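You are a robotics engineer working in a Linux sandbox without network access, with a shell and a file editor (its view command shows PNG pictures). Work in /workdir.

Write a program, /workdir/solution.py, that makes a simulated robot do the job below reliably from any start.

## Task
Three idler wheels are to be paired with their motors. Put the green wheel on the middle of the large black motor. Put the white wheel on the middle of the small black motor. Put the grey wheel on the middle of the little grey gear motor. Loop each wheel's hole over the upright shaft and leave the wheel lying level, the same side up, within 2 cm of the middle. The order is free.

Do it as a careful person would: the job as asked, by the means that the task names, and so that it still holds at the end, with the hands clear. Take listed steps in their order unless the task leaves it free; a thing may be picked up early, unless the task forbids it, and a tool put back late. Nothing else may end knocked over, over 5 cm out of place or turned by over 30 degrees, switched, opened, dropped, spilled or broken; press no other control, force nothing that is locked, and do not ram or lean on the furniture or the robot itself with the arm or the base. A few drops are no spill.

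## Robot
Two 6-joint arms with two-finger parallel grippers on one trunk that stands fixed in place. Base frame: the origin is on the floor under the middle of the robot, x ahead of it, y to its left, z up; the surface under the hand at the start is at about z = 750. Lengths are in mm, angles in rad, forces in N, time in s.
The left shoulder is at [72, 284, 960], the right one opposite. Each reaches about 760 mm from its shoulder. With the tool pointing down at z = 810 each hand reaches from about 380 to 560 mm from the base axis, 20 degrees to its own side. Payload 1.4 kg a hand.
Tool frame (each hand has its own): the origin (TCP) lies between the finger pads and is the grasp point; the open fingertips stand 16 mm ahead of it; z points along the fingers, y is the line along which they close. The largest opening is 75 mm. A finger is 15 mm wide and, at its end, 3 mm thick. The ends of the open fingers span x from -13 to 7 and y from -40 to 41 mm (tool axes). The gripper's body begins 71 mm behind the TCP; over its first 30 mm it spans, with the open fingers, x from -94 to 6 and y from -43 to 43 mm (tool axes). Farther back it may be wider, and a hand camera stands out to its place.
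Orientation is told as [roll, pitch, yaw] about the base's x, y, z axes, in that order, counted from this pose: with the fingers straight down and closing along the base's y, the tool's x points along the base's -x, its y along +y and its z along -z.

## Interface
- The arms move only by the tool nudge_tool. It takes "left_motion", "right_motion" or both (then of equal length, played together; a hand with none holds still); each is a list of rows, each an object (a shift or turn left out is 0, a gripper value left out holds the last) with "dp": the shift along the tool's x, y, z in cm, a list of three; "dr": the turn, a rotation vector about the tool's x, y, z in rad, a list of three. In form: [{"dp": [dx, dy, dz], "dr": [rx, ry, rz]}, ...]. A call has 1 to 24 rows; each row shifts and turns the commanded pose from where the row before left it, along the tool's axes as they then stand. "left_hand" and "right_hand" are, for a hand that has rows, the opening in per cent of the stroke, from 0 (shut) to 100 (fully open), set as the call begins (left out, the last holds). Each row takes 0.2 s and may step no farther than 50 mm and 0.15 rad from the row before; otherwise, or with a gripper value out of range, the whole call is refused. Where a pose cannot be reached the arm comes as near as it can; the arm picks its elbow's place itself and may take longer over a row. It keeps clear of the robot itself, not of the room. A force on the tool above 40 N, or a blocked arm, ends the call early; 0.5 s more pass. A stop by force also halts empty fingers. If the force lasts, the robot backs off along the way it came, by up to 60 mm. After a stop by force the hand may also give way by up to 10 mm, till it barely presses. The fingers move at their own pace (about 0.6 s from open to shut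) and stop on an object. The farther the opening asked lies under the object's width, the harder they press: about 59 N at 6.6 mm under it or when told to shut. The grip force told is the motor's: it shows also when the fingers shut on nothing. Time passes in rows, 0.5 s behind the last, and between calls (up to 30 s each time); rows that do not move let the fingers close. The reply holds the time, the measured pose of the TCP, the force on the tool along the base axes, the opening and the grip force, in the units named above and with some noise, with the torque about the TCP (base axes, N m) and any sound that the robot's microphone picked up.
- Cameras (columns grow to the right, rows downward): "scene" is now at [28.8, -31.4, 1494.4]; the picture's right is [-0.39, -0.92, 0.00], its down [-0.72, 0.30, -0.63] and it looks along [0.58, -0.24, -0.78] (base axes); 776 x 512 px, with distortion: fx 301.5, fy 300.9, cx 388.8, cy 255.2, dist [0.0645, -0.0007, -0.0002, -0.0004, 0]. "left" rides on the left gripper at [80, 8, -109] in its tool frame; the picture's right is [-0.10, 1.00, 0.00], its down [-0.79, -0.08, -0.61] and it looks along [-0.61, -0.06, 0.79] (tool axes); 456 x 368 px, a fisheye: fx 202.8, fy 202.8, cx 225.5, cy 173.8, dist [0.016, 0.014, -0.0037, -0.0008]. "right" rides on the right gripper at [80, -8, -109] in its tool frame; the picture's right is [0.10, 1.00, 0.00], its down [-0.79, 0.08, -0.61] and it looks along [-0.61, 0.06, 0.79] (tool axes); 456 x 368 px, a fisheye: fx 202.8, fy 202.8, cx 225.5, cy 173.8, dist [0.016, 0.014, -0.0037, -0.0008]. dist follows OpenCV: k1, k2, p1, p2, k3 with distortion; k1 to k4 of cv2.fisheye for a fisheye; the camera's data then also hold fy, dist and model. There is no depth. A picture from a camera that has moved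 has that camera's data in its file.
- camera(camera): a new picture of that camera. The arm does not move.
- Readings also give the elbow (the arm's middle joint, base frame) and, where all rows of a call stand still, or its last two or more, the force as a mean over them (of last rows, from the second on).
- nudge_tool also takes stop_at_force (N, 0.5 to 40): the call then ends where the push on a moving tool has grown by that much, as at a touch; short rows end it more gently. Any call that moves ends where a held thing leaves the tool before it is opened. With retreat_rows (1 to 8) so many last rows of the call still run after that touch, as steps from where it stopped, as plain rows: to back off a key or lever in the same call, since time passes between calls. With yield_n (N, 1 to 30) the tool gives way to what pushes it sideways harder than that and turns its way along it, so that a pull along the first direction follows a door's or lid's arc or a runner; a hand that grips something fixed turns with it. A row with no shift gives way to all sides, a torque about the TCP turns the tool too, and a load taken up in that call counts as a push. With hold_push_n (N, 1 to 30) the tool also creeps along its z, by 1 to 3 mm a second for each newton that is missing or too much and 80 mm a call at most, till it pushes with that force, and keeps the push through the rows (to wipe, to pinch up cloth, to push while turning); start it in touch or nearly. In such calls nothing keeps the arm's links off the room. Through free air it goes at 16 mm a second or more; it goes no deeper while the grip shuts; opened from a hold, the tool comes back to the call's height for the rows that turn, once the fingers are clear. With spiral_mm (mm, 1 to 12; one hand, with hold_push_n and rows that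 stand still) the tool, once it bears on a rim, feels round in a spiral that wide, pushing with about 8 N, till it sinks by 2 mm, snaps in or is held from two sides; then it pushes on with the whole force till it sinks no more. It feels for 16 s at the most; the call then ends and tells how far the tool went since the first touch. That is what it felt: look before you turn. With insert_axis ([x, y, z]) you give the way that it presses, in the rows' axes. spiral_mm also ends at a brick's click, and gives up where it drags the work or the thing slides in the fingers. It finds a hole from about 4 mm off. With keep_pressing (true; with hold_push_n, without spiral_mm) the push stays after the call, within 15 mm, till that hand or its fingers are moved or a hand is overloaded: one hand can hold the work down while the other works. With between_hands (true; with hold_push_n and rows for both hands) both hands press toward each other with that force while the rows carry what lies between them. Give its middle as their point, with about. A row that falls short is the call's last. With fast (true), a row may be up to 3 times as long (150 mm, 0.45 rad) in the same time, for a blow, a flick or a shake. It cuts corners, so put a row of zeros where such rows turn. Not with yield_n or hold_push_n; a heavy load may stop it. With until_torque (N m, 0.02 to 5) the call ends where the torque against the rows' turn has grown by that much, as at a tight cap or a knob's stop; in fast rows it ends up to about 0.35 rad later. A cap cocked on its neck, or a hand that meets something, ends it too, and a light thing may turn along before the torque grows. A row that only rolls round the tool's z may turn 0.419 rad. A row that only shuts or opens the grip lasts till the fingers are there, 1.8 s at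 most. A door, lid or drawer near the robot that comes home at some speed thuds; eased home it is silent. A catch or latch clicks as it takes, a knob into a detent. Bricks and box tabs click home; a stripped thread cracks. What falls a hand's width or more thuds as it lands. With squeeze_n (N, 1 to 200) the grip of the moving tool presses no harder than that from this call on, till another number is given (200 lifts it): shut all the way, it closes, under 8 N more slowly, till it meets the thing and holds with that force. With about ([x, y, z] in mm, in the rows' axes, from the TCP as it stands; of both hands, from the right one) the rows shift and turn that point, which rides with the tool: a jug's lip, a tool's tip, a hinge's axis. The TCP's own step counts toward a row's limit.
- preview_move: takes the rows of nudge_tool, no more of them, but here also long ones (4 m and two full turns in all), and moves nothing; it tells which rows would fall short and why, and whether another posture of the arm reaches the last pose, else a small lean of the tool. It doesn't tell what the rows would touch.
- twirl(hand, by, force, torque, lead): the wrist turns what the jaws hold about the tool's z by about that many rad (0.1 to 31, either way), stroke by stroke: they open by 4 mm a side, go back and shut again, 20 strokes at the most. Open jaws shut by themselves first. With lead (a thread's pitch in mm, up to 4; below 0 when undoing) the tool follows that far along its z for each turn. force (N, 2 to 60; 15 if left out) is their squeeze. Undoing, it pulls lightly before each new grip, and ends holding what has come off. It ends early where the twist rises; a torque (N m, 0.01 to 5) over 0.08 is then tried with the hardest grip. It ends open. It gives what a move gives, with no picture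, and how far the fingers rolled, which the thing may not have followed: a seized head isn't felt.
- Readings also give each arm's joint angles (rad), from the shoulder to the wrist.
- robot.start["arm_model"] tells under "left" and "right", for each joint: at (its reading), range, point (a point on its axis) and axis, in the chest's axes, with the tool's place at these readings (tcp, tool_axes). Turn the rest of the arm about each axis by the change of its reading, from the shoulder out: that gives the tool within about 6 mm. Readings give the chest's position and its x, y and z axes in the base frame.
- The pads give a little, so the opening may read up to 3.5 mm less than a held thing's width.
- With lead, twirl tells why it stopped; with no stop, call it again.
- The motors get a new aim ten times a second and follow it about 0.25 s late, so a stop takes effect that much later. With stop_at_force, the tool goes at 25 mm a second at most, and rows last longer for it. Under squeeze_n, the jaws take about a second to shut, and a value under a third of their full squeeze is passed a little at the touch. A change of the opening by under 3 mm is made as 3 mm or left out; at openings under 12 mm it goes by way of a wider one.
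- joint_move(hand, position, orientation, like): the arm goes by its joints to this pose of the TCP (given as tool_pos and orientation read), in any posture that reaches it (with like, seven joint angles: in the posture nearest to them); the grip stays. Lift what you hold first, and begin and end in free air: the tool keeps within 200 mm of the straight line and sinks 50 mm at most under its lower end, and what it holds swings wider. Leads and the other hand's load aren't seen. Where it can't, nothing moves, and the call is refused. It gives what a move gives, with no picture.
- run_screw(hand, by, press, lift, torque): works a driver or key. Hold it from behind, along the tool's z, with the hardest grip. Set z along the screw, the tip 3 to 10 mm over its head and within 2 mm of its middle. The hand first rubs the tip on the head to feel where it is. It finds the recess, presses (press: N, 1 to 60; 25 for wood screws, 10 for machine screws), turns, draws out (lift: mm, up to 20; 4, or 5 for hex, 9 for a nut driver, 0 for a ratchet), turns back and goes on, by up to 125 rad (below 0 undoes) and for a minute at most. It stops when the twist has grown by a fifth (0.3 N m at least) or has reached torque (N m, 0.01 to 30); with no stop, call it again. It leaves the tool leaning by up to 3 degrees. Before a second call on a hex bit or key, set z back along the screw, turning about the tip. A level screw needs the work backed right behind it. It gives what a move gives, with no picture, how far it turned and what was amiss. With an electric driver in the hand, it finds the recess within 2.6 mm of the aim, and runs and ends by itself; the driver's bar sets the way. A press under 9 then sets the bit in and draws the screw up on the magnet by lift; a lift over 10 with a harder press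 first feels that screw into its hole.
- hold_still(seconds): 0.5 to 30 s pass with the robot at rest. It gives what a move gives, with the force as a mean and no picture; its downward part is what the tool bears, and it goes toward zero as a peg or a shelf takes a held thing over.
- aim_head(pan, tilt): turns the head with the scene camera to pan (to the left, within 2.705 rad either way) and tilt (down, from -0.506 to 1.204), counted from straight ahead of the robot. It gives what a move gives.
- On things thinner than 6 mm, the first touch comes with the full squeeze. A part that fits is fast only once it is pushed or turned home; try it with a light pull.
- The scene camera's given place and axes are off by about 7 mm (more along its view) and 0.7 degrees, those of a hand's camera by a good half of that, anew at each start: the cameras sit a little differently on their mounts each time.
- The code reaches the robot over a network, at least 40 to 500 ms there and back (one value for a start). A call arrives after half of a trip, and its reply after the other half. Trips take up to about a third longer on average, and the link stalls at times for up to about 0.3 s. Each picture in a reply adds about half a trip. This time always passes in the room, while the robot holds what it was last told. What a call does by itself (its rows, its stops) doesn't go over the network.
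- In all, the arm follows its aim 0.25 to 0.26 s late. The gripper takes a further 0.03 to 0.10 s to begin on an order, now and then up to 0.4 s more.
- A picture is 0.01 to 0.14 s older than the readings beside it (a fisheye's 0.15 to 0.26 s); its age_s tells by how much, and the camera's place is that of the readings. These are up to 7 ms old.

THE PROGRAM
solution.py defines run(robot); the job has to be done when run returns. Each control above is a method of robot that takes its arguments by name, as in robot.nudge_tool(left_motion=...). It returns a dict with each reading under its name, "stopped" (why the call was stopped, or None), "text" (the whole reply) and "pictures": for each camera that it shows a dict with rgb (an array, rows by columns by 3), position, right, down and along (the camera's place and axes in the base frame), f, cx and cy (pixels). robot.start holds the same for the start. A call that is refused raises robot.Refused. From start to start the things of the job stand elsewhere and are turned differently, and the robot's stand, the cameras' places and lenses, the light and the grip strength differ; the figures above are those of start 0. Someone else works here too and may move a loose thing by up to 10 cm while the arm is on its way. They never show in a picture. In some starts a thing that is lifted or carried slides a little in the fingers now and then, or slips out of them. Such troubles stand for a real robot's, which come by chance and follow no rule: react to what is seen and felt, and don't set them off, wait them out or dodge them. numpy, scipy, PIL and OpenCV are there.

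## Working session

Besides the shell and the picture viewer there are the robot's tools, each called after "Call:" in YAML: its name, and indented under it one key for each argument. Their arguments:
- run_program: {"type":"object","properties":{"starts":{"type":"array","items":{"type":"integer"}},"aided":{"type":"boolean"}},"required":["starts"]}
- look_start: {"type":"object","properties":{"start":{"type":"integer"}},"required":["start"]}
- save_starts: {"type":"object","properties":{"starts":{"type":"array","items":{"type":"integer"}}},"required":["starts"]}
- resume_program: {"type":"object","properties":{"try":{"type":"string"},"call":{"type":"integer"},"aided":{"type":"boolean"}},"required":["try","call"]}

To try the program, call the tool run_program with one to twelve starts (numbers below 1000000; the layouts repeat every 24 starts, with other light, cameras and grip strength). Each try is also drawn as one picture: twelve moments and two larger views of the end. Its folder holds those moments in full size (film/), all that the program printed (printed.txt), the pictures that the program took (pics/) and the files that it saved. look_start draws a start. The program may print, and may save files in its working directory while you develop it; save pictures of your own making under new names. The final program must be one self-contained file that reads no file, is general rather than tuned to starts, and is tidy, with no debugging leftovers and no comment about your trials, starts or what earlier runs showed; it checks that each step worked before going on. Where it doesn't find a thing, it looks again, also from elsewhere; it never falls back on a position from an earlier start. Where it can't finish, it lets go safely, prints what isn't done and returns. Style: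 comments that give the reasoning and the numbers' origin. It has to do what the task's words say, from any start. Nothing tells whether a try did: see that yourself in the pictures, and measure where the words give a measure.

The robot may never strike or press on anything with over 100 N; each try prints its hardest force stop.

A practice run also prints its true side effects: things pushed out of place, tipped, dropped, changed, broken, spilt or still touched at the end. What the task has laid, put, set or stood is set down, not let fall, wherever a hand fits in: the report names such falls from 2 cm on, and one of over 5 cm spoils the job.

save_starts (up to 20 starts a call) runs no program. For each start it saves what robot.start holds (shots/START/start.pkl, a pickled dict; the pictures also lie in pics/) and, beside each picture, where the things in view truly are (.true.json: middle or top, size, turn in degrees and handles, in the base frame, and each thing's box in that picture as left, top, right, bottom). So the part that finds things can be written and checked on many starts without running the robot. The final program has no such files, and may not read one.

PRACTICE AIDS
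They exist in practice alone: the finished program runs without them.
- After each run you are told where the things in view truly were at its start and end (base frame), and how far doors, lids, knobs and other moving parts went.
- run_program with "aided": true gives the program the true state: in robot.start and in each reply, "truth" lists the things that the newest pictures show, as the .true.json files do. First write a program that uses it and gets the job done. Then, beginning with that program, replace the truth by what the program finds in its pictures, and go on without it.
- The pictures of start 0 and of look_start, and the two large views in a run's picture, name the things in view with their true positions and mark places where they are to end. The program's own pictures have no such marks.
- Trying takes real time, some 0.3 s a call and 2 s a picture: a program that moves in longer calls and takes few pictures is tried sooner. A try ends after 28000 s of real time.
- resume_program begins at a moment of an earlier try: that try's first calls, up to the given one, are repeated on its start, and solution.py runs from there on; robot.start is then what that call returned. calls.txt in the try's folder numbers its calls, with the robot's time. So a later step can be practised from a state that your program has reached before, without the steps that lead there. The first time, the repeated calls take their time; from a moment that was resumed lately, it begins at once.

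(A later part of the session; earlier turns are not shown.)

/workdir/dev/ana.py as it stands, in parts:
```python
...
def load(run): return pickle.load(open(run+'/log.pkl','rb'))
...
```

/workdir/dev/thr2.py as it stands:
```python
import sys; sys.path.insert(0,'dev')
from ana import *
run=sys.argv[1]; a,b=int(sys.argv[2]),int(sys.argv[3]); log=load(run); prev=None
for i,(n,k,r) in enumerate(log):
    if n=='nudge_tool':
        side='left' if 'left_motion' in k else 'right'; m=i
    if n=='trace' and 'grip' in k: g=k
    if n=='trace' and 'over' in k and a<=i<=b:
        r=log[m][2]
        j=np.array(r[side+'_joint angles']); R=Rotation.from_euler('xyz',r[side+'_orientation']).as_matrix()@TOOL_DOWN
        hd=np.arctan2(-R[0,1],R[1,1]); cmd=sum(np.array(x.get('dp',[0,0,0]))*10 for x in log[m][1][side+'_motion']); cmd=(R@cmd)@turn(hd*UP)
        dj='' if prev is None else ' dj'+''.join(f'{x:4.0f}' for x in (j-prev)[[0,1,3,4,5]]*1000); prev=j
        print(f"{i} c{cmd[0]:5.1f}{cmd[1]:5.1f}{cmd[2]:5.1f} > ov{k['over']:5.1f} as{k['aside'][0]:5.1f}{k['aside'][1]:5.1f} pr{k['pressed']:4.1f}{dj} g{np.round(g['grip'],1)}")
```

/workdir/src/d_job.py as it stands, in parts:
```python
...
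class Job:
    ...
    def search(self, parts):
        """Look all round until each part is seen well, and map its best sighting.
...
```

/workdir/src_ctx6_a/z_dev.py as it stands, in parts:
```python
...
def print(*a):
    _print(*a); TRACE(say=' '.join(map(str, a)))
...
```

```bash
cd /workdir && python3 - <<'E'
import json,glob,numpy as np
fs=sorted(glob.glob('runs/023_start203/pics/*_left.json'))
P=[(f.split('/')[-1][:3],np.array(json.load(open(f))['position'])) for f in fs]
print(' | '.join(f'{n} {p[0]:.0f} {p[1]:.0f} {p[2]:.0f}' for n,p in P[20:]))
E
python3 dev/thr2.py runs/024_start203 193 330 | cut -c1-100; python3 - <<'E'
import sys,glob; sys.path.insert(0,'/workdir/dev')
import os; os.chdir('/workdir')
import re
for f in sorted(glob.glob('runs/019*/trace.txt')+glob.glob('runs/02*/trace.txt')):
    cur=[];out=[]
    for l in open(f):
        m=re.search(r'pick=\[(.*)\]',l)
        if m: cur.append([float(x) for x in m.group(1).split()])
        elif cur: out.append(cur); cur=[]
    print(f[5:17],' ; '.join(' '.join(f'{c[0]:.0f}' for c in o[2:]) for o in out))
E
```

```text
141 448 357 811 | 143 443 360 793 | 145 442 360 787 | 148 442 360 787 | 156 393 222 901 | 159 469 217 862 | 161 474 224 851 | 163 474 225 847 | 165 472 225 840 | 167 472 224 839 | 170 472 223 839 | 172 471 223 837 | 174 471 222 837 | 176 472 221 830 | 178 475 220 822 | 180 477 220 820 | 184 473 221 866 | 186 475 220 862 | 188 472 222 855 | 190 472 222 853 | 192 471 224 845 | 194 470 225 838 | 196 470 224 837 | 199 470 224 836 | 201 469 224 835 | 203 469 223 833 | 205 469 223 832 | 207 470 222 831 | 209 470 221 831 | 211 472 221 831 | 213 474 221 826 | 216 471 221 823 | 218 470 222 822 | 220 472 222 818 | 222 474 221 816 | 225 473 221 863 | 227 476 222 864 | 229 477 222 858 | 232 475 222 851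 | 234 474 223 846 | 236 474 224 838 | 238 474 224 832 | 240 475 224 825 | 242 477 224 818 | 244 479 223 816 | 248 478 223 864 | 250 481 222 863 | 252 477 223 856 | 254 477 223 851 | 256 476 223 844 | 258 476 224 837 | 260 475 224 830 | 262 475 224 828 | 264 474 223 826 | 267 475 223 823 | 269 476 222 822 | 271 475 222 821 | 273 476 222 817 | 275 476 222 814 | 277 478 221 807 | 279 479 221 804 | 283 475 222 843
229 c  2.1  2.9-15.0 > ov 26.8 as  2.6  0.1 pr 0.0 g[ 6.  -0.3 18.4]
233 c  0.9  0.2 -7.0 > ov 20.3 as  1.7 -0.2 pr 0.0 dj   0  19  -1 -17   0 g[ 5.9 -0.3 17.8]
237 c  0.3 -0.0 -7.0 > ov 12.2 as  1.3 -0.9 pr 0.0 dj   0  19  -2 -14   0 g[ 5.7 -0.1 18.3]
241 c  0.1 -1.0 -0.5 > ov 13.2 as  1.6 -0.8 pr 0.0 dj   0   0   0  -4  -2 g[ 6.2 -0.2 17.4]
245 c  0.4 -1.0 -0.5 > ov 11.9 as  0.8 -0.8 pr 0.0 dj   0   2  -2   0   0 g[ 5.9 -0.2 18.4]
249 c -0.2 -1.0 -0.5 > ov 11.9 as  0.4 -0.8 pr 0.0 dj   0   0   0   0   0 g[ 5.8 -0.3 18.5]
253 c -0.5 -1.0 -0.5 > ov 11.8 as  0.2 -0.9 pr 0.0 dj   2   1   0  -1   0 g[ 5.9 -0.1 18.1]
257 c -0.7 -1.0 -0.5 > ov 12.4 as  0.1 -0.8 pr 0.0 dj   2   0   0  -4   0 g[ 6.  -0.1 18. ]
261 c -0.7 -1.0 -0.5 > ov 12.5 as -0.6 -0.7 pr 0.0 dj   0   0   2  -3   0 g[ 6.2 -0.4 18.1]
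265 c -1.2 -0.9 -0.5 > ov 10.7 as  0.6 -0.5 pr 0.0 dj   2   0   7  -5   0 g[ 5.8 -0.  18.3]
269 c -0.4 -0.8 -0.5 > ov 10.7 as -0.1  0.3 pr 0.0 dj   0   0   0  -2   0 g[ 5.9 -0.2 18.1]
273 c -0.9  0.3 -5.7 > ov  8.0 as  0.8  0.2 pr 0.0 dj   1   0  16 -21   0 g[ 5.9 -0.2 18.1]
277 c -0.5  0.3-11.5 > ov -3.7 as  1.5  0.3 pr 0.0 dj  -1  25  10 -35   0 g[ 5.6 -0.1 18.4]
281 c -0.1  0.1 -3.5 > ov -7.7 as  1.0  0.4 pr 0.0 dj   1   9   0  -9   0 g[ 5.3 -0.1 18.3]
285 c -0.3  0.4 -8.4 > ov-13.8 as -0.1  0.6 pr 2.2 dj   0  15   5 -26   0 g[ 5.6 -0.5 18.4]
289 c -0.0  0.1 -2.2 > ov-14.0 as -0.6  0.4 pr 4.3 dj   0   2   2  -5   0 g[ 5.7 -0.1 18. ]
293 c -0.0  0.0 -2.0 > ov-14.1 as -0.8  0.6 pr 6.2 dj   0   4   0 -12   2 g[ 5.8 -0.4 18.3]
019_start144 1 0 ; 1 1 ; -0 -0
019_start145 3 0 ; 0 -3 ; 2 -1
019_start146 1 -1 ; 1 -1 ; -0 -1
019_start147 2 2 ; 1 -1 ; 1 0
019_start148  ; -1 -1 ; 1 1 ; 1 -0
019_start149 0 -2 ; 1 -0 ; 2 -0
020_start150 2 0 ; 1 -1 ; -0 -2 ; 2 3 2 ; 3 0
020_start151 1 -2 ; 4 1 ; 0 -2 ; -0 -0 ; -0 -1
020_start152 2 0 ; 3 1 ; 1 1 ; 2 -1
021_start151 1 -2 ; 1 -1 ; -1 -3 -3 4 ; -0 -1 ; -1 1
021_start153 -1 -3 -3 ; -1 1 ; 2 1 ; 3 -1 ; 1 -1
021_start154 1 -1 ; 2 0 ; -1 1 ; -1 -2 ; 4 -0
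022_start155 1 1 ; -5 1 ; -1 -3 1 ; -2 0 ; 0 0
022_start156 1 -1 ; -1 0 ; 2 1 ; 2 0 ; 3 1
022_start157 -0 0 ; -1 -1 ; -1 -0 ; 3 3 -0 ; 2 1
022_start158 0 -2 ; 1 1 ; -1 1 ; -1 -1 ; 1 -0
024_start203 -0 0 ; 4 -0 ; -1 -3
024_start204 -9 -9 -9 9 12 6 ; 0 -0 ; 0 -1 ; 1 -1
```

```bash
cd /workdir && ls && cat dev/final.sh && md5sum solution.py final_v1.py && wc -l src/*.py
```

```text
dev
final_v1.py
pics
runs
shots
solution.py
src
src_ctx5_before_tidy
src_ctx6_a
start0
#!/bin/bash
cd /workdir; cat src/a_see.py src/b_arm.py src/c_plan.py src/d_job.py | grep -v '^ *TRACE(' > solution.py
python3 -c "import ast;ast.parse(open('solution.py').read())"; awk 'length>100{print FILENAME": "FNR" "length}' solution.py; wc -l solution.py; python3 -m pyflakes solution.py 2>&1 | head
fdbfbc993c71ee83555d7acb19185b28  solution.py
fdbfbc993c71ee83555d7acb19185b28  final_v1.py
  488 src/a_see.py
  241 src/b_arm.py
  207 src/c_plan.py
  415 src/d_job.py
   23 src/z_dev.py
 1374 total
```

```bash
cd /workdir && sed -n 1,480p solution.py
```

```text
"""Put three idler wheels on the shafts of their motors.

The head camera maps the bench while both arms are parked. For each pair a
plan picks the arm and the lean of the tool that reach both parts and keep
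clear of the rest. The arms truly lie centimetres from where they are read, so
all close work is steered by the hand camera: outline models of the wheel and
the motor are fitted in one picture, and only their offset is acted on. After
any setback the hands are freed and the bench is mapped anew.

Lengths are in mm and angles in rad.
"""
import functools

import cv2
import numpy as np
from scipy.ndimage import minimum_filter1d
from scipy.spatial.transform import Rotation

BENCH = 750.0  # height of the bench, as the task gives it
UP = np.array([0.0, 0.0, 1.0])


class Setback(Exception):
    """A step did not work out; the bench has to be looked at anew."""


class OutOfSight(Setback):
    """A part that was being followed from picture to picture is gone."""

    def __init__(self, part):
        super().__init__(f"the {part.name} is not where it just was")
        self.part = part


# ------------------------------------------------------------------ geometry

def turn(vector):
    """The rotation matrix of a rotation vector."""
    return Rotation.from_rotvec(vector).as_matrix()


def turn_vector(matrix):
    return Rotation.from_matrix(matrix).as_rotvec()


def turn_onto(a, b):
    """The least rotation that takes unit vector a to unit vector b."""
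    axis = np.cross(a, b)
    sine = np.linalg.norm(axis)
    return turn(axis * np.arctan2(sine, a @ b) / max(sine, 1e-9))


def angle_between(a, b):
    return np.arccos(np.clip(a @ b, -1, 1))


def length(vectors):
    return np.linalg.norm(vectors, axis=-1)


def apart(a, b):
    """The distance of two places as seen from above."""
    return length(a[..., :2] - b[..., :2])


def at_height(xy, z):
    return np.concatenate([xy[..., :2], np.full(xy.shape[:-1] + (1,), z)], -1)


class Pose:
    """A frame with axes R (columns) and origin t; @ chains poses and points."""

    def __init__(self, R, t=(0, 0, 0)):
        self.R, self.t = np.array(R, float), np.array(t, float)

    def __matmul__(self, other):
        if isinstance(other, Pose):
            return Pose(self.R @ other.R, self @ other.t)
        return np.asarray(other, float) @ self.R.T + self.t

    def inverse(self):
        return Pose(self.R.T, -self.t @ self.R)

    def shifted(self, shift):
        return Pose(self.R, self.t + shift)

    @property
    def up(self):
        return self.R[:, 2]


# --------------------------------------------------------------------- parts

def circle(radius, x=0.0):
    angles = np.radians(range(0, 360, 5))
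    return np.c_[x + radius * np.cos(angles), radius * np.sin(angles)]


def box(x0, x1, half_width):
    return np.array([[x0, -half_width], [x1, -half_width], [x1, half_width], [x0, half_width]])


def octagon(a, chamfer):
    b = a - chamfer
    return np.array([[a, -b], [a, b], [b, a], [-b, a], [-a, b], [-a, -b], [-b, -a], [b, -a]])


class Prism:
    """An upright convex prism; `shows` names the edges that a picture has."""

    def __init__(self, corners, bottom, top, shows, solid=True):
        self.corners, self.bottom, self.top = corners, bottom, top
        self.shows, self.solid, self.round = shows, solid, len(corners) > 8
        sides = np.roll(corners, -1, 0) - corners
        self.girth = np.r_[0, np.cumsum(length(sides))]
        self.along = sides / length(sides)[:, None]
        self.outward = np.c_[self.along[:, 1], -self.along[:, 0]]
        self.normals = np.r_[at_height(self.outward, 0), [UP, -UP]]
        self.offsets = np.r_[(self.outward * corners).sum(1), top, -bottom]

    def edges(self, eye, step):
        """Rows of point and direction along the edges that face the eye."""
        front = ((eye[:2] - self.corners) * self.outward).sum(1) > 0
        way = np.arange(step / 2, self.girth[-1], step)
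        side = np.searchsorted(self.girth, way) - 1
        rim = self.corners[side] + self.along[side] * (way - self.girth[side])[:, None]
        along = at_height(self.along[side], 0)
        rows = [np.zeros((0, 6))]
        if "top" in self.shows:
            rows.append(np.c_[at_height(rim, self.top), along][front[side] | (eye[2] > self.top)])
        if "bottom" in self.shows:
            rows.append(np.c_[at_height(rim, self.bottom), along][front[side]])
        if "sides" in self.shows:
            before = np.roll(front, 1)
            for corner in self.corners[front != before if self.round else front | before]:
                heights = np.arange(self.bottom + step / 2, self.top, step)
                rows.append(np.reshape([[*corner, z, *UP] for z in heights], (-1, 6)))
        return np.vstack(rows)

    def hides(self, points, eye):
        """Whether the line from each point to the eye passes through."""
        outside = points @ self.normals.T - self.offsets + 0.05
        rate = (eye - points) @ self.normals.T
        cross = -outside / np.where(np.abs(rate) < 1e-9, 1e-9, rate)
        return np.where(rate < 0, cross, 0).max(1) < np.where(rate >= 0, cross, 1).min(1)


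class Part:
    """A wheel or motor, with its origin under the middle of its body.

    The sizes are those of the prisms that best fit close pictures of it.
    `face` is a ring on the top face (inner and outer radius, height), `colour`
    that ring's colour against the bench (see Picture.colours) and `spread` how
    that varies with the light. `yaws` are the turns that a search begins with.
    """

    def __init__(self, name, prisms, radius, face, colour, spread, yaws,
                 seat=0.0, shaft=None, plug=None):
        self.name, self.prisms, self.radius, self.face = name, prisms, radius, face
        self.colour, self.spread, self.yaws = np.array(colour), np.array(spread), yaws
        self.height = max(prism.top for prism in prisms)
        self.seat = seat  # height of the face that the wheel comes to lie on
        self.plug = plug  # a point on a blue plug that tells which way round it stands
        if shaft:
            self.shaft_x, shaft_radius = shaft
            self.play = BORE - shaft_radius

    def outline(self, eye, step):
        """Points and directions of all the edges that the eye sees."""
        rows = []
        for prism in self.prisms:
            edges = prism.edges(eye, step)
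            for other in self.prisms:
                if other.solid and other is not prism:
                    edges = edges[~other.hides(edges[:, :3], eye)]
            rows.append(edges)
        return np.hsplit(np.vstack(rows), 2)


BORE = 7.0  # radius of a wheel's hole at its underside; above it is widened
ALL_EDGES = "top bottom sides"


def idler_wheel(name, colour, spread):
    prisms = [Prism(circle(27.94), 0, 11.96, ALL_EDGES),
              Prism(circle(11.19), 11, 11.96, "top", solid=False)]
    return Part(name, prisms, 28, (14, 25, 12), colour, spread, [0.0])


def stepper_motor(name, half, chamfers, levels, boss, shaft):
    """Two end caps with a core between them, then a boss and the shaft."""
    cap, core = (octagon(half, chamfer) for chamfer in chamfers)
    core_bottom, core_top, top, seat, tip = levels
    prisms = [Prism(cap, 0, core_bottom, "bottom"),
              Prism(core, core_bottom, core_top, "bottom sides"),
              Prism(cap, core_top, top, "top bottom"),
              Prism(circle(boss), top, seat, "top"),
              Prism(circle(shaft), seat, tip, "top sides")]
    return Part(name, prisms, length(cap[0]), (boss + 2, half - 1, top),
                (0.45, -0.03, -0.7), (0.25, 0.14, 0.45), np.radians(range(0, 90, 10)),
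                seat, (0.0, shaft))


def gear_motor(name):
    """A can with two ears and a plug; a thick hub stands off its middle."""
    shaft_x, hub = 3.96, 5.93
    prisms = [Prism(circle(15.77), 0.33, 22.08, "bottom sides"),
              Prism(circle(15.53), 22.08, 23.08, "top"),
              Prism(circle(hub, shaft_x), 30, 37.15, "sides"),
              Prism(circle(5.42, shaft_x), 37.15, 38.15, "top"),
              Prism(box(-3.36, 3.36, 22.07), 21.97, 22.77, "top"),
              Prism(box(14.04, 19.98, 7.22), 3.05, 18.56, ALL_EDGES)]
    return Part(name, prisms, 22, (6, 14, 23), (0.42, 0.0, -0.3), (0.2, 0.12, 0.35),
                np.radians(range(0, 360, 15)), 23.08, (shaft_x, hub), (18.0, 0.0, 12.0))


MOTOR_OF = {
    idler_wheel("green wheel", (0.14, 0.77, -0.02), (0.3, 0.25, 0.35)):
        stepper_motor("large motor", half=28.26, chamfers=(8.22, 7.62),
                      levels=(6.49, 43.56, 48.61, 49.92, 66.45), boss=13.28, shaft=3.77),
    idler_wheel("white wheel", (0.54, -0.04, 0.28), (0.2, 0.12, 0.2)):
        stepper_motor("small motor", half=20.9, chamfers=(6.16, 5.62),
                      levels=(6.67, 32.95, 37.81, 39.16, 59.27), boss=9.73, shaft=2.48),
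    idler_wheel("grey wheel", (0.39, 0.0, -0.22), (0.17, 0.12, 0.2)):
        gear_motor("gear motor"),
}
PARTS = [*MOTOR_OF, *MOTOR_OF.values()]


# ------------------------------------------------------------------ pictures

class Sighting:
    """A part's pose as fitted in a picture; quality is the share of its
    outline that lies on an edge there."""

    def __init__(self, pose, quality):
        self.pose, self.quality = pose, quality


class Grid:
    """Square cells of the bench round a centre."""

    CELL = 2.0  # about one pixel of the head camera

    def __init__(self, centre, reach_x, reach_y):
        x = centre[0] + np.arange(-reach_x, reach_x + 1, self.CELL)
        y = centre[1] + np.arange(-reach_y, reach_y + 1, self.CELL)
        self.xy = np.stack(np.meshgrid(x, y, indexing="ij"), -1)

    def read(self, values, places):
        """The values of the cells under some places."""
        cells = np.round((places[..., :2] - self.xy[0, 0]) / self.CELL).astype(int)
        cells = cells.clip(0, np.array(values.shape) - 1)
        return values[cells[..., 0], cells[..., 1]]

    def ring(self, inner, outer):
        """A filter that takes the mean over a ring."""
        steps = np.arange(-(outer // self.CELL), outer // self.CELL + 1) * self.CELL
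        radius = np.hypot(*np.meshgrid(steps, steps))
        inside = ((radius >= inner) & (radius <= outer)).astype(np.float32)
        return inside / inside.sum()


class Picture:
    """A camera picture with its lens, and the ways to find parts in it."""

    def __init__(self, data):
        axes = np.array([data["right"], data["down"], data["along"]], float).T
        self.camera = Pose(Rotation.from_matrix(axes).as_matrix(), data["position"])
        self.focal = np.array([data["f"], data["fy"]])
        self.centre = np.array([data["cx"], data["cy"]])
        self.distortion, self.fisheye = data["dist"], data["model"] == "fisheye"
        # How far the bench's height and slope may be from what the camera's
        # given place says: the head is off by 7 mm and 0.7 degrees, a hand
        # by a centimetre or two and up to 6 degrees.
        self.height_doubt, self.tilt_doubt = (20.0, 0.07) if self.fisheye else (3.0, 0.015)
        # Farther off, a hand sees the bench so flat that any clutter passes for a part.
        self.range = 520.0 if self.fisheye else np.inf
        rgb = np.asarray(data["rgb"], np.float32)
        self.hidden = np.zeros(rgb.shape[:2], np.uint8)
        # Blur mixes light, so only in linear light is an edge where it seems.
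        self.light = cv2.GaussianBlur((rgb / 255) ** 2.2, (0, 0), 0.5)
        # In logarithms the lamp's colour and strength are mere offsets: blue
        # against red, green against both, and brightness. What is added
        # beforehand keeps the grain of the dark parts down.
        red, green, blue = cv2.split(np.log(rgb + 6))
        self.colours = np.dstack([blue - red, green - (red + blue) / 2, green])
        smooth = cv2.GaussianBlur(np.log(rgb + 25), (0, 0), 1.0)
        dx, dy = cv2.Sobel(smooth, -1, 1, 0) / 8, cv2.Sobel(smooth, -1, 0, 1) / 8
        self.slopes = np.dstack([(dx * dx).sum(2), 2 * (dx * dy).sum(2), (dy * dy).sum(2)])

    def project(self, points):
        """Pixels of points in the base frame, by OpenCV's lens models."""
        x, y, z = np.moveaxis((points - self.camera.t) @ self.camera.R, -1, 0)
        if self.fisheye:
            radius = np.hypot(x, y) + 1e-9
            angle = np.arctan2(radius, z)
            gain = angle / radius * np.polyval([*self.distortion[::-1], 1], angle ** 2)
            u, v = x * gain, y * gain
        else:
            k1, k2, p1, p2, k3 = self.distortion
            x, y = x / np.maximum(z, 1), y / np.maximum(z, 1)
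            r2 = np.minimum(x * x + y * y, 9)  # far outside, the polynomial would fold back
            gain = np.polyval([k3, k2, k1, 1], r2)
            u = x * gain + 2 * p1 * x * y + p2 * (r2 + 2 * x * x)
            v = y * gain + 2 * p2 * x * y + p1 * (r2 + 2 * y * y)
        return np.stack([u, v], -1) * self.focal + self.centre

    def pixel_rates(self, points):
        """How each point's pixel changes with its x, y and z."""
        pixels, step = self.project(points), 0.01
        changes = [self.project(points + step * axis) - pixels for axis in np.eye(3)]
        return np.stack(changes, -1) / step

    def shows(self, pixels):
        rows, columns = self.hidden.shape
        u, v = np.moveaxis(np.round(pixels).astype(int), -1, 0)
        inside = (u > 3) & (u < columns - 4) & (v > 3) & (v < rows - 4)
        return inside & (self.hidden[v.clip(0, rows - 1), u.clip(0, columns - 1)] == 0)

    def hide(self, part, pose):
        """Leave out of later searches what a part covers, and its blurred rim."""
        corners = np.vstack([at_height(prism.corners, z)
                             for prism in part.prisms for z in (prism.bottom, prism.top)])
        hull = cv2.convexHull(np.round(self.project(pose @ corners)).astype(np.int32))
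        cv2.fillConvexPoly(self.hidden, hull, 1)
        cv2.polylines(self.hidden, [hull], True, 1, 5)

    def dark_tip(self, root, tip):
        """The pixel at the end of a dark finger that should run from root to
        tip, or None where the background is too dark to tell."""
        root, tip = self.project(root), self.project(tip)
        corner = np.round((root + tip) / 2).astype(int) - 40
        window = self.light[corner[1]:corner[1] + 81, corner[0]:corner[0] + 81, 0]
        dark, bright = np.percentile(window, [12, 70])  # the finger fills about a quarter
        labels = cv2.connectedComponents(np.uint8(window < 0.8 * dark + 0.2 * bright))[1]
        label = labels[tuple(np.round(root - corner).astype(int)[::-1])]
        pixels = np.argwhere(labels == label)[:, ::-1] + corner
        pixels = pixels[length(pixels - tip) < 24]
        if label == 0 or bright < 4 * dark or len(pixels) == 0:
            return None
        forward = (tip - root) / length(tip - root)
        behind = (pixels @ forward).max() - pixels @ forward
        if (behind < 4).sum() > 26:  # the end is about 4 pixels wide; more is something else
            return None
        return pixels[behind < 1.5].mean(0) + 2 * forward  # blur rounds the end off

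    # -- fitting a part's outline

    def outline(self, part, pose, spacing):
        """Visible outline points, `spacing` pixels apart, with their pixels,
        normals and weights."""
        pixel_size = length(pose.t - self.camera.t) / self.focal[0]
        points, directions = part.outline(pose.inverse() @ self.camera.t, spacing * pixel_size)
        points = pose @ points
        pixels = self.project(points)
        along = (self.project(points + 0.1 * directions @ pose.R.T) - pixels) / 0.1
        normals = np.c_[along[:, 1], -along[:, 0]] / length(along)[:, None]
        weights = np.minimum(length(along) * pixel_size, 1)  # foreshortened edges count less
        seen = self.shows(pixels)
        return points[seen], pixels[seen], normals[seen], weights[seen]

    def slide(self, part, pose, reach):
        """Shift the outline by up to `reach` pixels onto the best edges;
        returns how well these run along it, and the shifted pose."""
        points, pixels, normals, weights = self.outline(part, pose, 2.0)
        if len(points) < 10:
            return -1.0, pose
        shifts = np.mgrid[-reach:reach + 1, -reach:reach + 1].reshape(2, -1).T
        u, v = np.moveaxis(np.round(pixels).astype(int) + shifts[:, None], -1, 0)
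        rows, columns = self.hidden.shape
        slopes = self.slopes[v.clip(0, rows - 1), u.clip(0, columns - 1)]
        across = (slopes * np.c_[normals[:, 0] ** 2, normals.prod(1), normals[:, 1] ** 2]).sum(-1)
        total = slopes[..., 0] + slopes[..., 2]
        grain = 0.04  # slopes of the wood and of the sensor's noise stay under this
        scores = (2 * across - total) / (total + grain ** 2) @ weights / weights.sum()
        shift = np.linalg.pinv(self.pixel_rates(points.mean(0))) @ shifts[scores.argmax()]
        return scores.max(), pose.shifted(shift)

    def nearest_edges(self, pixels, normals, reach):
        """Offset and contrast of the best edge along each normal."""
        steps = np.arange(-reach - 1, reach + 1.01, 0.5)
        lines = pixels[:, None] + steps[:, None] * normals[:, None]
        sideways = 0.7 * np.c_[-normals[:, 1], normals[:, 0]][:, None]
        profiles = sum(cv2.remap(self.light, np.float32(line), None, cv2.INTER_CUBIC,
                                 borderMode=cv2.BORDER_REPLICATE)
                       for line in (lines - sideways, lines + sideways)) / 2
        slope = length(profiles[:, 2:] - profiles[:, :-2])
        before, here, after = slope[:, :-2], slope[:, 1:-1], slope[:, 2:]
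        contrast = here / (length(profiles[:, 2:-2]) + 0.02) * ((here > before) & (here >= after))
        # A parabola through three slopes puts the edge between the steps.
        peak = steps[2:-2] + 0.25 * (before - after) / np.minimum(before - 2 * here + after, -1e-9)
        nearness = np.exp(-0.5 * (steps[2:-2] / (0.6 * reach)) ** 2)
        best = np.arange(len(pixels)), (contrast * nearness).argmax(1)
        return np.where(contrast[best] > 0, peak[best], 0), contrast[best]

    def fit(self, part, guess, height_doubt=None, tilt_doubt=None, yaw_doubt=0.3):
        """Fit the pose to the edges by robust least squares; the doubts tell
        how far it may well be from the guess."""
        height_doubt, tilt_doubt = height_doubt or self.height_doubt, tilt_doubt or self.tilt_doubt
        prior = np.array([100, 100, height_doubt, tilt_doubt, tilt_doubt, yaw_doubt]) ** -2.0
        pose = guess
        for reach in (3, 3, 2, 2, 1.5, 1.5):
            points, pixels, normals, weights = self.outline(part, pose, 1.3)
            if len(points) < 15:
                return Sighting(pose, 0.0)
            offsets, contrast = self.nearest_edges(pixels, normals, reach)
            rates = np.einsum("ni,nij->nj", normals, self.pixel_rates(points))
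            rates = np.c_[rates, np.cross(points - pose.t, rates) @ pose.R]
            back = np.r_[guess.t - pose.t, turn_vector(pose.R.T @ guess.R)]
            trust, misses = weights * contrast ** 2 / (contrast ** 2 + 0.12 ** 2), offsets
            for _ in range(4):
                weighted = rates.T * trust / (1 + (4 * misses / reach) ** 2)
                step = np.linalg.solve(weighted @ rates + np.diag(prior),
                                       weighted @ offsets + prior * back)
                misses = offsets - rates @ step
            pose = Pose(pose.R @ turn(step[3:]), pose.t + step[:3])
        on_edge = (np.abs(misses) < 0.7) & (contrast > 0.08)
        return Sighting(pose, weights[on_edge].sum() / weights.sum())

    def follow(self, part, guess, reach, **doubts):
        """Find again a part that is within `reach` pixels of the guess."""
        return self.fit(part, self.slide(part, guess, reach)[1], **doubts)

    # -- searching the bench

    def from_above(self, grid, height):
        """The grid's colours at a height, against the bench round each cell,
        with which cells are seen and which show bare bench."""
        pixels = np.float32(self.project(at_height(grid.xy, BENCH + height)))
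        colours = cv2.remap(self.colours, pixels, None, cv2.INTER_LINEAR)
        seen = self.shows(pixels) & (apart(grid.xy, self.camera.t) < self.range)
        # The bench is the reddest of the wide surfaces, and fills much of the grid.
        samples = colours[seen] if seen.any() else colours[0]
        colours -= np.median(samples[samples[:, 0] <= np.median(samples[:, 0])], 0)
        # Grey things are bluer than the wood by 0.4; shadows are less dark than black parts.
        bare = (seen & (cv2.blur(colours[..., 0], (2, 2)) < 0.22)
                & (np.abs(colours[..., 1]) < 0.25) & (colours[..., 2] > -0.8))
        window = (61, 61)  # twice a wheel's width
        weight = cv2.blur(np.float32(bare), window)[..., None] + 1e-3
        return colours - cv2.blur(colours * bare[..., None], window) / weight, seen, bare

    def likely_places(self, part, grid, lift):
        """The best cells where the part's top face shows with bench all round
        it, as (score, place)."""
        inner, outer, height = part.face
        colours, seen, bare_above = self.from_above(grid, height + lift)
        bare_below = self.from_above(grid, 0)[2]
        match = seen * np.exp(-0.5 * (((colours - part.colour) / part.spread) ** 2).sum(-1))

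        def share(values, ring):
            """The mean over what is seen of a ring round each cell, if that is most of it."""
            total, count = (cv2.filter2D(np.float32(v), -1, ring) for v in (values, seen))
            return total / np.maximum(count, 0.7)

        # Beyond the part the bench shows at the face's height, before it at the foot's.
        bare = seen & (bare_above | bare_below)
        score = (share(match, grid.ring(inner, outer))
                 * share(bare, grid.ring(part.radius + 4, part.radius + 7)))
        peaks = (score == cv2.dilate(score, np.ones((11, 11)))) & (score > 0.1)
        return sorted(zip(score[peaks], grid.xy[peaks]), key=lambda peak: -peak[0])[:4]

    def right_way_round(self, part, sighting):
        """Seen along its hub's offset, the gear motor has nearly the same
        outline when turned half round; its plug tells the two apart."""
        def merit(seen):
            plug, can = (cv2.getRectSubPix(self.colours[..., 0], (3, 3), pixel.tolist()).mean()
                         for pixel in self.project(seen.pose @ [part.plug, part.seat * UP]))
            return seen.quality + 0.4 * np.clip(plug - can - 0.2, 0, 0.6)

        turned = sighting.pose @ Pose(turn(np.pi * UP))
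        return max(sighting, self.follow(part, turned, 2), key=merit)

    def find(self, part, grid, lift=0.0):
        """All sightings of a part on the grid, `lift` above the bench, as
        (score, pose) with the best first."""
        depths, reach = ((0.9, 1.0, 1.1), 6) if self.fisheye else ((1.0,), 2)
        found = []
        for score, place in self.likely_places(part, grid, lift):
            sight = at_height(place, BENCH + lift + part.face[2]) - self.camera.t
```

```bash
cd /workdir && sed -n 480,935p solution.py
```

```text
            sight = at_height(place, BENCH + lift + part.face[2]) - self.camera.t
            guesses = [Pose(turn(yaw * UP), self.camera.t + depth * sight - part.face[2] * UP)
                       for yaw in part.yaws for depth in depths]
            slid = sorted((self.slide(part, g, reach) for g in guesses), key=lambda s: -s[0])
            best = max((self.fit(part, pose) for _, pose in slid[:3]), key=lambda s: s.quality)
            if part.plug:
                best = self.right_way_round(part, best)
            found.append((score * best.quality ** 2, best.pose))
        return sorted(found, key=lambda find: -find[0])


# ---------------------------------------------------------------------- arms

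TOOL_DOWN = np.diag([-1.0, 1.0, -1.0])  # the tool's axes at orientation zero
FINGER_CORNER = np.array([7.0, 0.0, 16.0])  # lowest point of a leaning hand
# The tallest shaft is 66 mm; the rest is for the arm's sag, lag and misreading.
CARRY_HEIGHT = 110.0
SWING_RADIUS = 320.0  # an arm swings drawn in, short of the tall things on the bench
MOST_ROWS = 24  # in one call


def heading_frame(place, heading, up=UP):
    """A frame on the bench with x along the heading; `up` is the bench's
    normal as the arm's readings have it."""
    return Pose(turn_onto(UP, up) @ turn(heading * UP), place)


def nose_up(angle):
    """The turn in a heading frame that raises its x axis."""
    return Pose(turn([0, -angle, 0]))


def grip_pose(pitch):
    """The tool in the heading frame of a wheel that it grips by the rim.

    The fingers lean forward by `pitch`, with their corners 1.5 mm over the
    bench. The middle of the 15 mm wide pads is then up to 7.5 mm ahead of
    the corners, and right over them when they lean by 0.8.
    """
    axes = nose_up(pitch).R @ TOOL_DOWN
    return Pose(axes, [-7.5 * (1 - pitch / 0.8), 0, 1.5] - axes @ FINGER_CORNER)


class Arm:
    """One arm with its gripper and camera."""

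    def __init__(self, robot, side):
        self.robot, self.side, self.readings = robot, side, robot.start
        self.mount = self.tool.inverse() @ robot.start["pictures"][side]["position"]
        self.mount_errors = []
        model = robot.start["arm_model"][side]
        chest = Pose(np.array(robot.start["chest axes"]).T, robot.start["chest position"])
        self.movable = np.ptp(model["range"], axis=1) > 0.1  # one listed joint is fixed
        self.home, self.ranges, points, axes = (
            np.array(model[key])[self.movable] for key in ("at", "range", "point", "axis"))
        self.points, self.axes = chest @ points, axes @ chest.R.T / length(axes)[:, None]
        self.home_tool = chest @ Pose(np.array(model["tool_axes"]).T, model["tcp"])
        self.shoulder = self.points[0, :2]  # the first joint turns about the vertical

    @property
    def tool(self):
        axes = Rotation.from_euler("xyz", self.readings[self.side + "_orientation"]).as_matrix()
        return Pose(axes @ TOOL_DOWN, self.readings[self.side + "_tool_pos"])

    @property
    def joints(self):
        return np.array(self.readings[self.side + "_joint angles"])[self.movable]

    @property
    def gap(self):
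        return self.readings[self.side + "_finger_gap"]

    @property
    def is_open(self):
        return self.gap > 70  # of 75

    @property
    def holds_wheel(self):
        return 49 < self.gap < 59  # 56 mm wide, less the pads' give

    # -- kinematics

    def chain(self, joints):
        """The tool's axes and place, and the joints' points and axes, for
        many postures at once."""
        R, t = np.tile(np.eye(3), (len(joints), 1, 1)), np.zeros((len(joints), 3))
        points, axes = [], []
        for point, axis, change in zip(self.points, self.axes, (joints - self.home).T):
            points.append(R @ point + t)
            axes.append(R @ axis)
            step = turn(change[:, None] * axis)
            t, R = t + np.einsum("nij,nj->ni", R, point - step @ point), R @ step
        tool = self.home_tool
        return R @ tool.R, R @ tool.t + t, np.stack(points, 1), np.stack(axes, 1)

    def postures(self, poses):
        """For each pose the joints' points, and by how much the arm could still
        stretch: -1 where it does not get there with 0.08 to spare in every joint."""
        goal_R, goal_t = np.array([p.R for p in poses]), np.array([p.t for p in poses])
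        joints = np.tile(self.home, (len(poses), 1))
        lever = 200.0  # weighs turns against shifts
        damping = 50 * np.eye(len(self.home))  # keeps the steps finite at a straight elbow
        for _ in range(30):
            R, t, points, axes = self.chain(joints)
            miss = np.c_[goal_t - t, lever * turn_vector(goal_R @ R.transpose(0, 2, 1))]
            rates = np.concatenate([np.cross(axes, t[:, None] - points), lever * axes], -1)
            step = np.linalg.solve(rates @ rates.transpose(0, 2, 1) + damping,
                                   rates @ miss[..., None])[..., 0]
            step /= np.maximum(np.abs(step).max(1, keepdims=True) / 0.3, 1)
            joints = np.clip(joints + step, self.ranges[:, 0] + 0.08, self.ranges[:, 1] - 0.08)
        upper_arm, forearm = (np.cross(points[:, i + 1] - points[:, i], axes[:, 1]) for i in (1, 2))
        spare = length(upper_arm) + length(forearm) - length(upper_arm + forearm)
        return points, np.where(length(miss) < 1, spare, -1.0)

    def bearing(self, place):
        x, y = place[:2] - self.shoulder
        return np.arctan2(y, x)

    def round_shoulder(self, pose):
        """Bearing, radius and height of a pose, and its axes without the bearing."""
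        bearing = self.bearing(pose.t)
        cylinder = np.array([bearing, apart(pose.t, self.shoulder), pose.t[2]])
        return cylinder, turn(-bearing * UP) @ pose.R

    def from_shoulder(self, cylinder, axes):
        bearing, radius, height = cylinder
        return Pose(turn(bearing * UP), [*self.shoulder, 0]) @ Pose(axes, [radius, 0, height])

    def drawn_in(self, pose):
        (bearing, radius, height), axes = self.round_shoulder(pose)
        return self.from_shoulder((bearing, min(radius, SWING_RADIUS), height), axes)

    def arc(self, start, goal, step, twist_step=0.12):
        """Poses from start to goal on an arc round the shoulder."""
        first, first_axes = self.round_shoulder(start)
        last, last_axes = self.round_shoulder(goal)
        change, twist = last - first, turn_vector(first_axes.T @ last_axes)
        way = length(change * [max(first[1], last[1]), 1, 1])
        count = int(max(way / step, (length(twist) + abs(change[0])) / twist_step)) + 1
        return [self.from_shoulder(first + change * share, first_axes @ turn(twist * share))
                for share in np.linspace(0, 1, count + 1)[1:]]

    # -- moves

    def rows(self, poses):
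        """Rows through poses, counted from where the tool is read to be.

        The command leads the soft arm by its sag and friction, and rows
        counted from the reading keep that lead.
        """
        steps = [before.inverse() @ after for before, after in zip([self.tool] + poses, poses)]
        return [{"dp": (s.t / 10).tolist(), "dr": turn_vector(s.R).tolist()} for s in steps]

    def can_go(self, poses):
        """Ask the robot, which also knows where the arm would meet its own trunk."""
        path = self.arc(self.tool, self.drawn_in(poses[0]), 150, 0.5) + poses
        reply = self.robot.preview_move(**{self.side + "_motion": self.rows(path)})
        return "fall short" not in reply["text"]

    def send(self, rows, **options):
        for first in range(0, len(rows), MOST_ROWS):
            motion = {self.side + "_motion": rows[first:first + MOST_ROWS]}
            self.readings = self.robot.nudge_tool(**motion, **options)
            if self.readings["stopped"]:
                raise Setback(f"the {self.side} arm was stopped ({self.readings['stopped']})")

    def move(self, goal, step=35.0):
        """Go to a pose; the last row rests, since a picture is 0.26 s old."""
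        self.send(self.rows(self.arc(self.tool, goal, step)) + [{}])

    def set_fingers(self, opening, **options):
        """Six rows cover the second that the jaws take, and their delay."""
        self.send([{}] * 6, **{self.side + "_hand": opening}, **options)

    def rise(self, height):
        """Straight up; friction swallows up to 2 cm, so the rest is made up."""
        for _ in range(3):
            missing = height - self.tool.t[2]
            if missing > 4:
                self.move(self.tool.shifted(missing * UP), 15.0)

    def swing_up(self, height):
        """Lift by the shoulder alone. When all joints turn back, friction frees
        them one by one, and what the tool presses on is dragged sideways."""
        _, _, points, axes = self.chain(self.joints[None])
        point, axis = points[0, 1], axes[0, 1]
        angle = height / np.cross(axis, self.tool.t - point)[2]
        turns = [turn(share * angle * axis) for share in np.linspace(0.2, 1, 5)]
        self.send(self.rows([Pose(R, point - R @ point) @ self.tool for R in turns]) + [{}])

    def withdraw(self):
        """Up and back by the way that the plan has found clear."""
        self.rise(BENCH + 75)
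        (bearing, radius, height), axes = self.round_shoulder(self.tool)
        height = max(height, BENCH + CARRY_HEIGHT + 20)
        if radius > SWING_RADIUS + 10:
            back = min((radius - SWING_RADIUS) / 5, 40)  # a stretched arm cannot rise straight
            self.move(self.from_shoulder((bearing, radius - back, height), axes))
            self.rise(height - 5)
            self.move(self.drawn_in(self.tool))
        self.rise(height - 5)

    def travel(self, goal):
        """Draw in, swing round and reach out again."""
        self.withdraw()
        self.move(self.drawn_in(goal).shifted(10 * UP))
        self.rise(goal.t[2])
        self.move(goal)

    def park(self):
        """Out to its own side, clear of the head's view and the other arm."""
        goal = self.from_shoulder((0.9 * np.sign(self.shoulder[1]), 220, BENCH + 230), TOOL_DOWN)
        if length(goal.t - self.tool.t) > 40:
            self.withdraw()
            self.rise(BENCH + 180)
            self.move(goal)

    # -- the hand's camera

    def look(self):
        """A hand picture, with the camera's place put right by the fingertips.

        The camera sits about 4 mm off its given place, as much as a grip may
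        be off. Each picture of the open fingers measures that.
        """
        for _ in range(3):
            picture = Picture(self.robot.camera(camera=self.side)["pictures"][self.side])
            if length(picture.camera.t - self.tool @ self.mount) < 2.5:
                break
            # The arm has crept on since its last reading, so the picture may lag.
            self.readings = self.robot.hold_still(seconds=0.5)
        if self.is_open:
            self.measure_mount(picture)
        if self.mount_errors:
            picture.camera = picture.camera.shifted(self.tool.R @ np.median(self.mount_errors, 0))
        return picture

    def measure_mount(self, picture):
        """Note the shift of the camera that brings both fingertips to where they show."""
        rates, misses = [], []
        for side in (1, -1):
            tip = self.tool @ (FINGER_CORNER + [0, side * (self.gap / 2 + 0.7), 0])
            seen = picture.dark_tip(self.tool @ [0, side * (self.gap / 2 + 5), -20], tip)
            if seen is None:
                return
            rates.append(picture.pixel_rates(tip) @ self.tool.R)
            misses.append(picture.project(tip) - seen)
        error, residue = np.linalg.lstsq(np.vstack(rates), np.concatenate(misses), rcond=None)[:2]
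        if length(error) < 18 and residue.sum() < 6:  # else one tip was mistaken
            self.mount_errors.append(error)


# ------------------------------------------------------------------ planning

HAND_CAMERA = np.array([80.0, 0.0, -112.0])
# Balls that cover the open hand, as tool x, y, z and radius: fingertips,
# fingers, body, wrist, the camera's bracket and the camera.
HAND = np.array([[-4, 40, 10, 11], [-4, -40, 10, 11], [-6, 44, -20, 13], [-6, -44, -20, 13],
                 [-14, 42, -52, 20], [-14, -42, -52, 20], [-14, 0, -85, 22],
                 [-50, 25, -90, 28], [-50, -25, -90, 28], [-44, 0, -170, 50],
                 [45, 0, -122, 20], [*HAND_CAMERA, 20]])
FOREARM_RADIUS = 45.0
# The robot keeps a hand camera 195 ahead of the base's axis and 105 from the
# shoulder's; 20 more leave room for corrections.
TRUNK_FRONT, SHOULDER_ROOM = 215.0, 125.0
# Leaning forward lengthens the reach; beyond 0.8 the camera would meet the bench.
PITCHES = np.linspace(0, 0.8, 11)
SIDE_TURNS = np.linspace(-1.75, 1.75, 15)  # of the hand against its arm
# Over a motor the camera has room to spare, and a hole passes a shaft aslant.
TILTS = (0.0, 0.08, 0.16, 0.26)
# An arm that could stretch by less than this is nearly straight and moves in
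# jerks; under a fifth of it, it wanders by more than any hole forgives.
EASY_REACH = 35.0


def penalty(shortfall, scale):
    """Costs are squared shortfalls; 1 is a slight drawback, 10 a real risk."""
    return (np.maximum(shortfall, 0) / scale) ** 2


class Stance:
    """How an arm stands at a part: the fingers' heading, their pitch against
    the wheel, and the wheel's own tilt."""

    def __init__(self, arm, part, place, heading, pitch, tilt=0.0):
        self.arm, self.place, self.cost = arm, place, 0.0
        self.heading, self.pitch, self.tilt = heading, pitch, tilt
        self.frame = heading_frame(at_height(place, BENCH), heading)
        self.grip = nose_up(tilt) @ grip_pose(pitch)
        self.low = self.frame @ self.grip.shifted(part.seat * UP)
        self.above = self.frame @ self.grip.shifted((part.height + 25) * UP)
        self.camera = self.low @ HAND_CAMERA
        # From a little way back the place lies well inside the hand's picture.
        back = min(70 * (pitch + tilt), max(self.camera[0] - TRUNK_FRONT, 0))
        self.look = self.frame @ self.grip.shifted([-back, 0, CARRY_HEIGHT])

    def in_reach(self):
        return self.arm.can_go([self.look, self.above, self.low])


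class Bench:
    """What is known of the bench: the parts' places and what else stands there."""

    def __init__(self):
        self.reach = Grid((500, 0), 340, 700)  # all that the arms can get at
        self.grid = Grid((680, 0), 520, 900)  # with what the head sees behind them
        self.places, self.finished = {}, set()
        self.failed = []  # stances that led to a setback
        self.in_vain = []  # parts with the places where a hand did not find them
        self.eye = self.to_edge = self.to_clutter = self.to_tall = self.short_of_tall = None

    def note(self, part, pose):
        self.places[part] = at_height(pose.t, BENCH)

    def strike_off(self, part):
        self.in_vain.append((part, self.places.pop(part)))

    def credit(self, part, place):
        """A sighting counts less for each time that the part was not found there."""
        return 0.7 ** sum(missed is part and apart(at, place) < 30 for missed, at in self.in_vain)

    def failures_at(self, place):
        return [stance for stance in self.failed if apart(stance.place, place) < 30]

    def map_obstacles(self, picture):
        """Distances to whatever is not bench in a head picture with the parts hidden."""
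        def distance_to(mask):
            return cv2.distanceTransform(np.uint8(mask == 0), cv2.DIST_L2, 5) * Grid.CELL

        _, seen, bare = picture.from_above(self.grid, 0)
        # Before the bench begins, the floor and the robot itself show.
        begun = np.maximum.accumulate(cv2.erode(np.uint8(bare), np.ones((7, 7))), 0) > 0
        taken = np.uint8(seen & ~bare & begun)
        self.to_edge = distance_to(~begun)
        self.to_clutter = distance_to(cv2.morphologyEx(taken, cv2.MORPH_OPEN, np.ones((3, 3))))
        # One picture gives no heights: what is wider than 45 mm counts as
        # tall, with all that hangs on to it.
        taken = cv2.morphologyEx(taken, cv2.MORPH_CLOSE, np.ones((3, 3)))
        disc = cv2.getStructuringElement(cv2.MORPH_ELLIPSE, (23, 23))
        bulk = cv2.morphologyEx(taken, cv2.MORPH_OPEN, disc)
        labels = cv2.connectedComponents(taken)[1]
        tall = np.isin(labels, labels[bulk > 0])
        bulk = tall & (cv2.dilate(bulk, disc) > 0)  # with the corners that the disc has cut off
        self.to_tall = distance_to(tall) - distance_to(~tall)
        # A tall thing begins at its nearest foot, and may overhang that by a
        # hand's length to either side: 25 sectors of 0.01 rad.
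        self.eye = picture.camera.t
        rays = self.grid.xy - self.eye[:2]
        sectors = np.round((np.arctan2(rays[..., 1], rays[..., 0]) + np.pi) / 0.01).astype(int)
        feet = np.full(sectors.max() + 1, 2000.0)
        np.minimum.at(feet, sectors[bulk], length(rays[bulk]))
        self.short_of_tall = minimum_filter1d(feet, 51)[sectors] - length(rays)

    def crowding(self, balls, radii, ignored):
        """The cost of how near rows of balls come to the things on the bench.

        The arm may be 20 mm from where it is read; the tall things, which are
        known only roughly, get 35.
        """
        cost = 0.0
        for part, place in self.places.items():
            if part not in ignored:
                beside = apart(balls, place) - part.radius
                above = balls[..., 2] - place[2] - part.height
                gap = np.where((beside > 0) & (above > 0),
                               np.hypot(beside, above), np.maximum(beside, above))
                cost = cost + penalty(20 - (gap - radii).min(1), 7)
        # A ball is free if it stays short of the tall things, if the head sees
        # bare bench behind it, or if it is over bare bench and too low for an overhang.
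        stretch = (BENCH - self.eye[2]) / (balls[..., 2] - self.eye[2])
        behind = self.eye + (balls - self.eye) * stretch[..., None]
        overhang = np.maximum(balls[..., 2] - BENCH - 50, 0)
        gap = np.max([self.grid.read(self.short_of_tall, balls),
                      self.grid.read(self.to_tall, behind) / stretch,
                      self.grid.read(self.to_tall, balls) - overhang], 0)
        return cost + penalty(35 - (gap - radii).min(1), 15)

    def risks(self, arm, poses, ignored):
        """For each pose of an arm, its cost by what is near, and the reach to spare."""
        joints, spare = arm.postures(poses)
        hand = np.array([pose @ HAND[:, :3] for pose in poses])
        forearm = np.stack([joints[:, 3], 0.7 * joints[:, 3] + 0.3 * joints[:, 2]], 1)
        radii = np.r_[HAND[:, 3], FOREARM_RADIUS, FOREARM_RADIUS]
        camera = hand[:, -1]
        cost = (self.crowding(np.concatenate([hand, forearm], 1), radii, ignored)
                + penalty(45 - (camera[:, 2] - BENCH), 10)
                + penalty(TRUNK_FRONT - camera[:, 0], 12)
                + penalty(SHOULDER_ROOM - apart(camera, arm.shoulder), 12))
        return cost, spare

    def stances(self, arm, part, place, pitches, ignored):
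        """The ways to grip a wheel at a place, or to bring one to a motor
        there, cheapest first."""
        is_motor = part not in MOTOR_OF
        tight = is_motor and part.play < 2  # a thick hub asks for a smooth arm and a level wheel
        bearing, failures = arm.bearing(place), self.failures_at(place)
        options = [Stance(arm, part, place, bearing + side_turn, pitch, tilt)
                   for side_turn in SIDE_TURNS for pitch in pitches
                   for tilt in (TILTS if is_motor else [0.0])]
        way_in = zip(*[(arm.drawn_in(s.look), s.look, s.above, s.low) for s in options])
        costs, spares = zip(*(self.risks(arm, poses, ignored) for poses in way_in))
        cost, spare = np.max(costs, 0), np.min(spares, 0)
        cost += penalty(EASY_REACH - spare, 14) + tight * penalty(90 - spare, 40)
        # The camera's line of sight has to be free, too.
        camera = np.array([[s.camera] for s in options])
        sight = camera + (at_height(place, BENCH + 5) - camera) * [[0.4], [0.6]]
        cost += 0.5 * self.crowding(sight, 5.0, ignored)
        if not is_motor:
            # The fingertips have to get down to the bench; a big thing would stop them.
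            fingertips = np.array([s.low @ HAND[:2, :3] for s in options])
            cost += penalty(14 - self.grid.read(self.to_clutter, fingertips).min(1), 7)
            cost += penalty(24 - self.grid.read(self.to_tall, fingertips).min(1), 4)
        for stance, risk in zip(options, cost):
            # Leaning by 0.6, the camera sees the motor under the wheel. Under 0.35
            # it looks down so steeply that the motor's edges run together.
            lean = stance.pitch + stance.tilt
            view = (lean - 0.6) ** 2
            if is_motor:
                view = 8 * view + penalty(0.35 - lean, 0.05)
            side_turn = (stance.heading - bearing) / 0.7
            tilt = stance.tilt / (0.08 if tight else 0.13)
            tried = sum(s.arm is arm and abs(s.heading - stance.heading) < 0.3 for s in failures)
            stance.cost = risk + view + side_turn ** 2 + tilt ** 2 + 4 * tried
        usable = [stance for stance, room in zip(options, spare) if room > EASY_REACH / 5]
        return sorted(usable, key=lambda stance: stance.cost)

    def plans(self, arms, wheel):
        """Ways to get a wheel on, as (cost, wheel, stance to pick, stance to put).

        Where no one grip suits both places, the wheel is first laid down where
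        either arm gets at it well; such a plan has no stance to put.
        """
        def stances_at(part):
            return [stance for arm in arms for stance
                    in self.stances(arm, part, self.places[part], PITCHES, {wheel, part})]

        picks, puts = stances_at(wheel), stances_at(MOTOR_OF[wheel])
        plans = [(pick.cost + put.cost, wheel, pick, put) for pick in picks for put in puts
                 if put.arm is pick.arm and put.pitch == pick.pitch]
        if puts:
            detour = 8 + min(put.cost for put in puts)
            plans += [(pick.cost + detour, wheel, pick, None) for pick in picks]
        return plans

    def free_spot(self, arm, wheel, pitch):
        """A stance for laying a wheel on bare bench, if possible before the robot's middle."""
        spots = self.reach.xy[::15, ::15].reshape(-1, 2)
        room = np.min([self.grid.read(self.to_clutter, spots), self.grid.read(self.to_edge, spots)]
                      + [apart(spots, place) - part.radius
                         for part, place in self.places.items() if part is not wheel], 0)
        free = spots[room > 60]  # the open fingers, and the arm's misreading
        for spot in sorted(free, key=lambda spot: length(spot - [420, 0]))[:40]:
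            for stance in self.stances(arm, wheel, spot, [pitch], {wheel})[:1]:
                if stance.cost < 4 and stance.in_reach:
                    return stance
```

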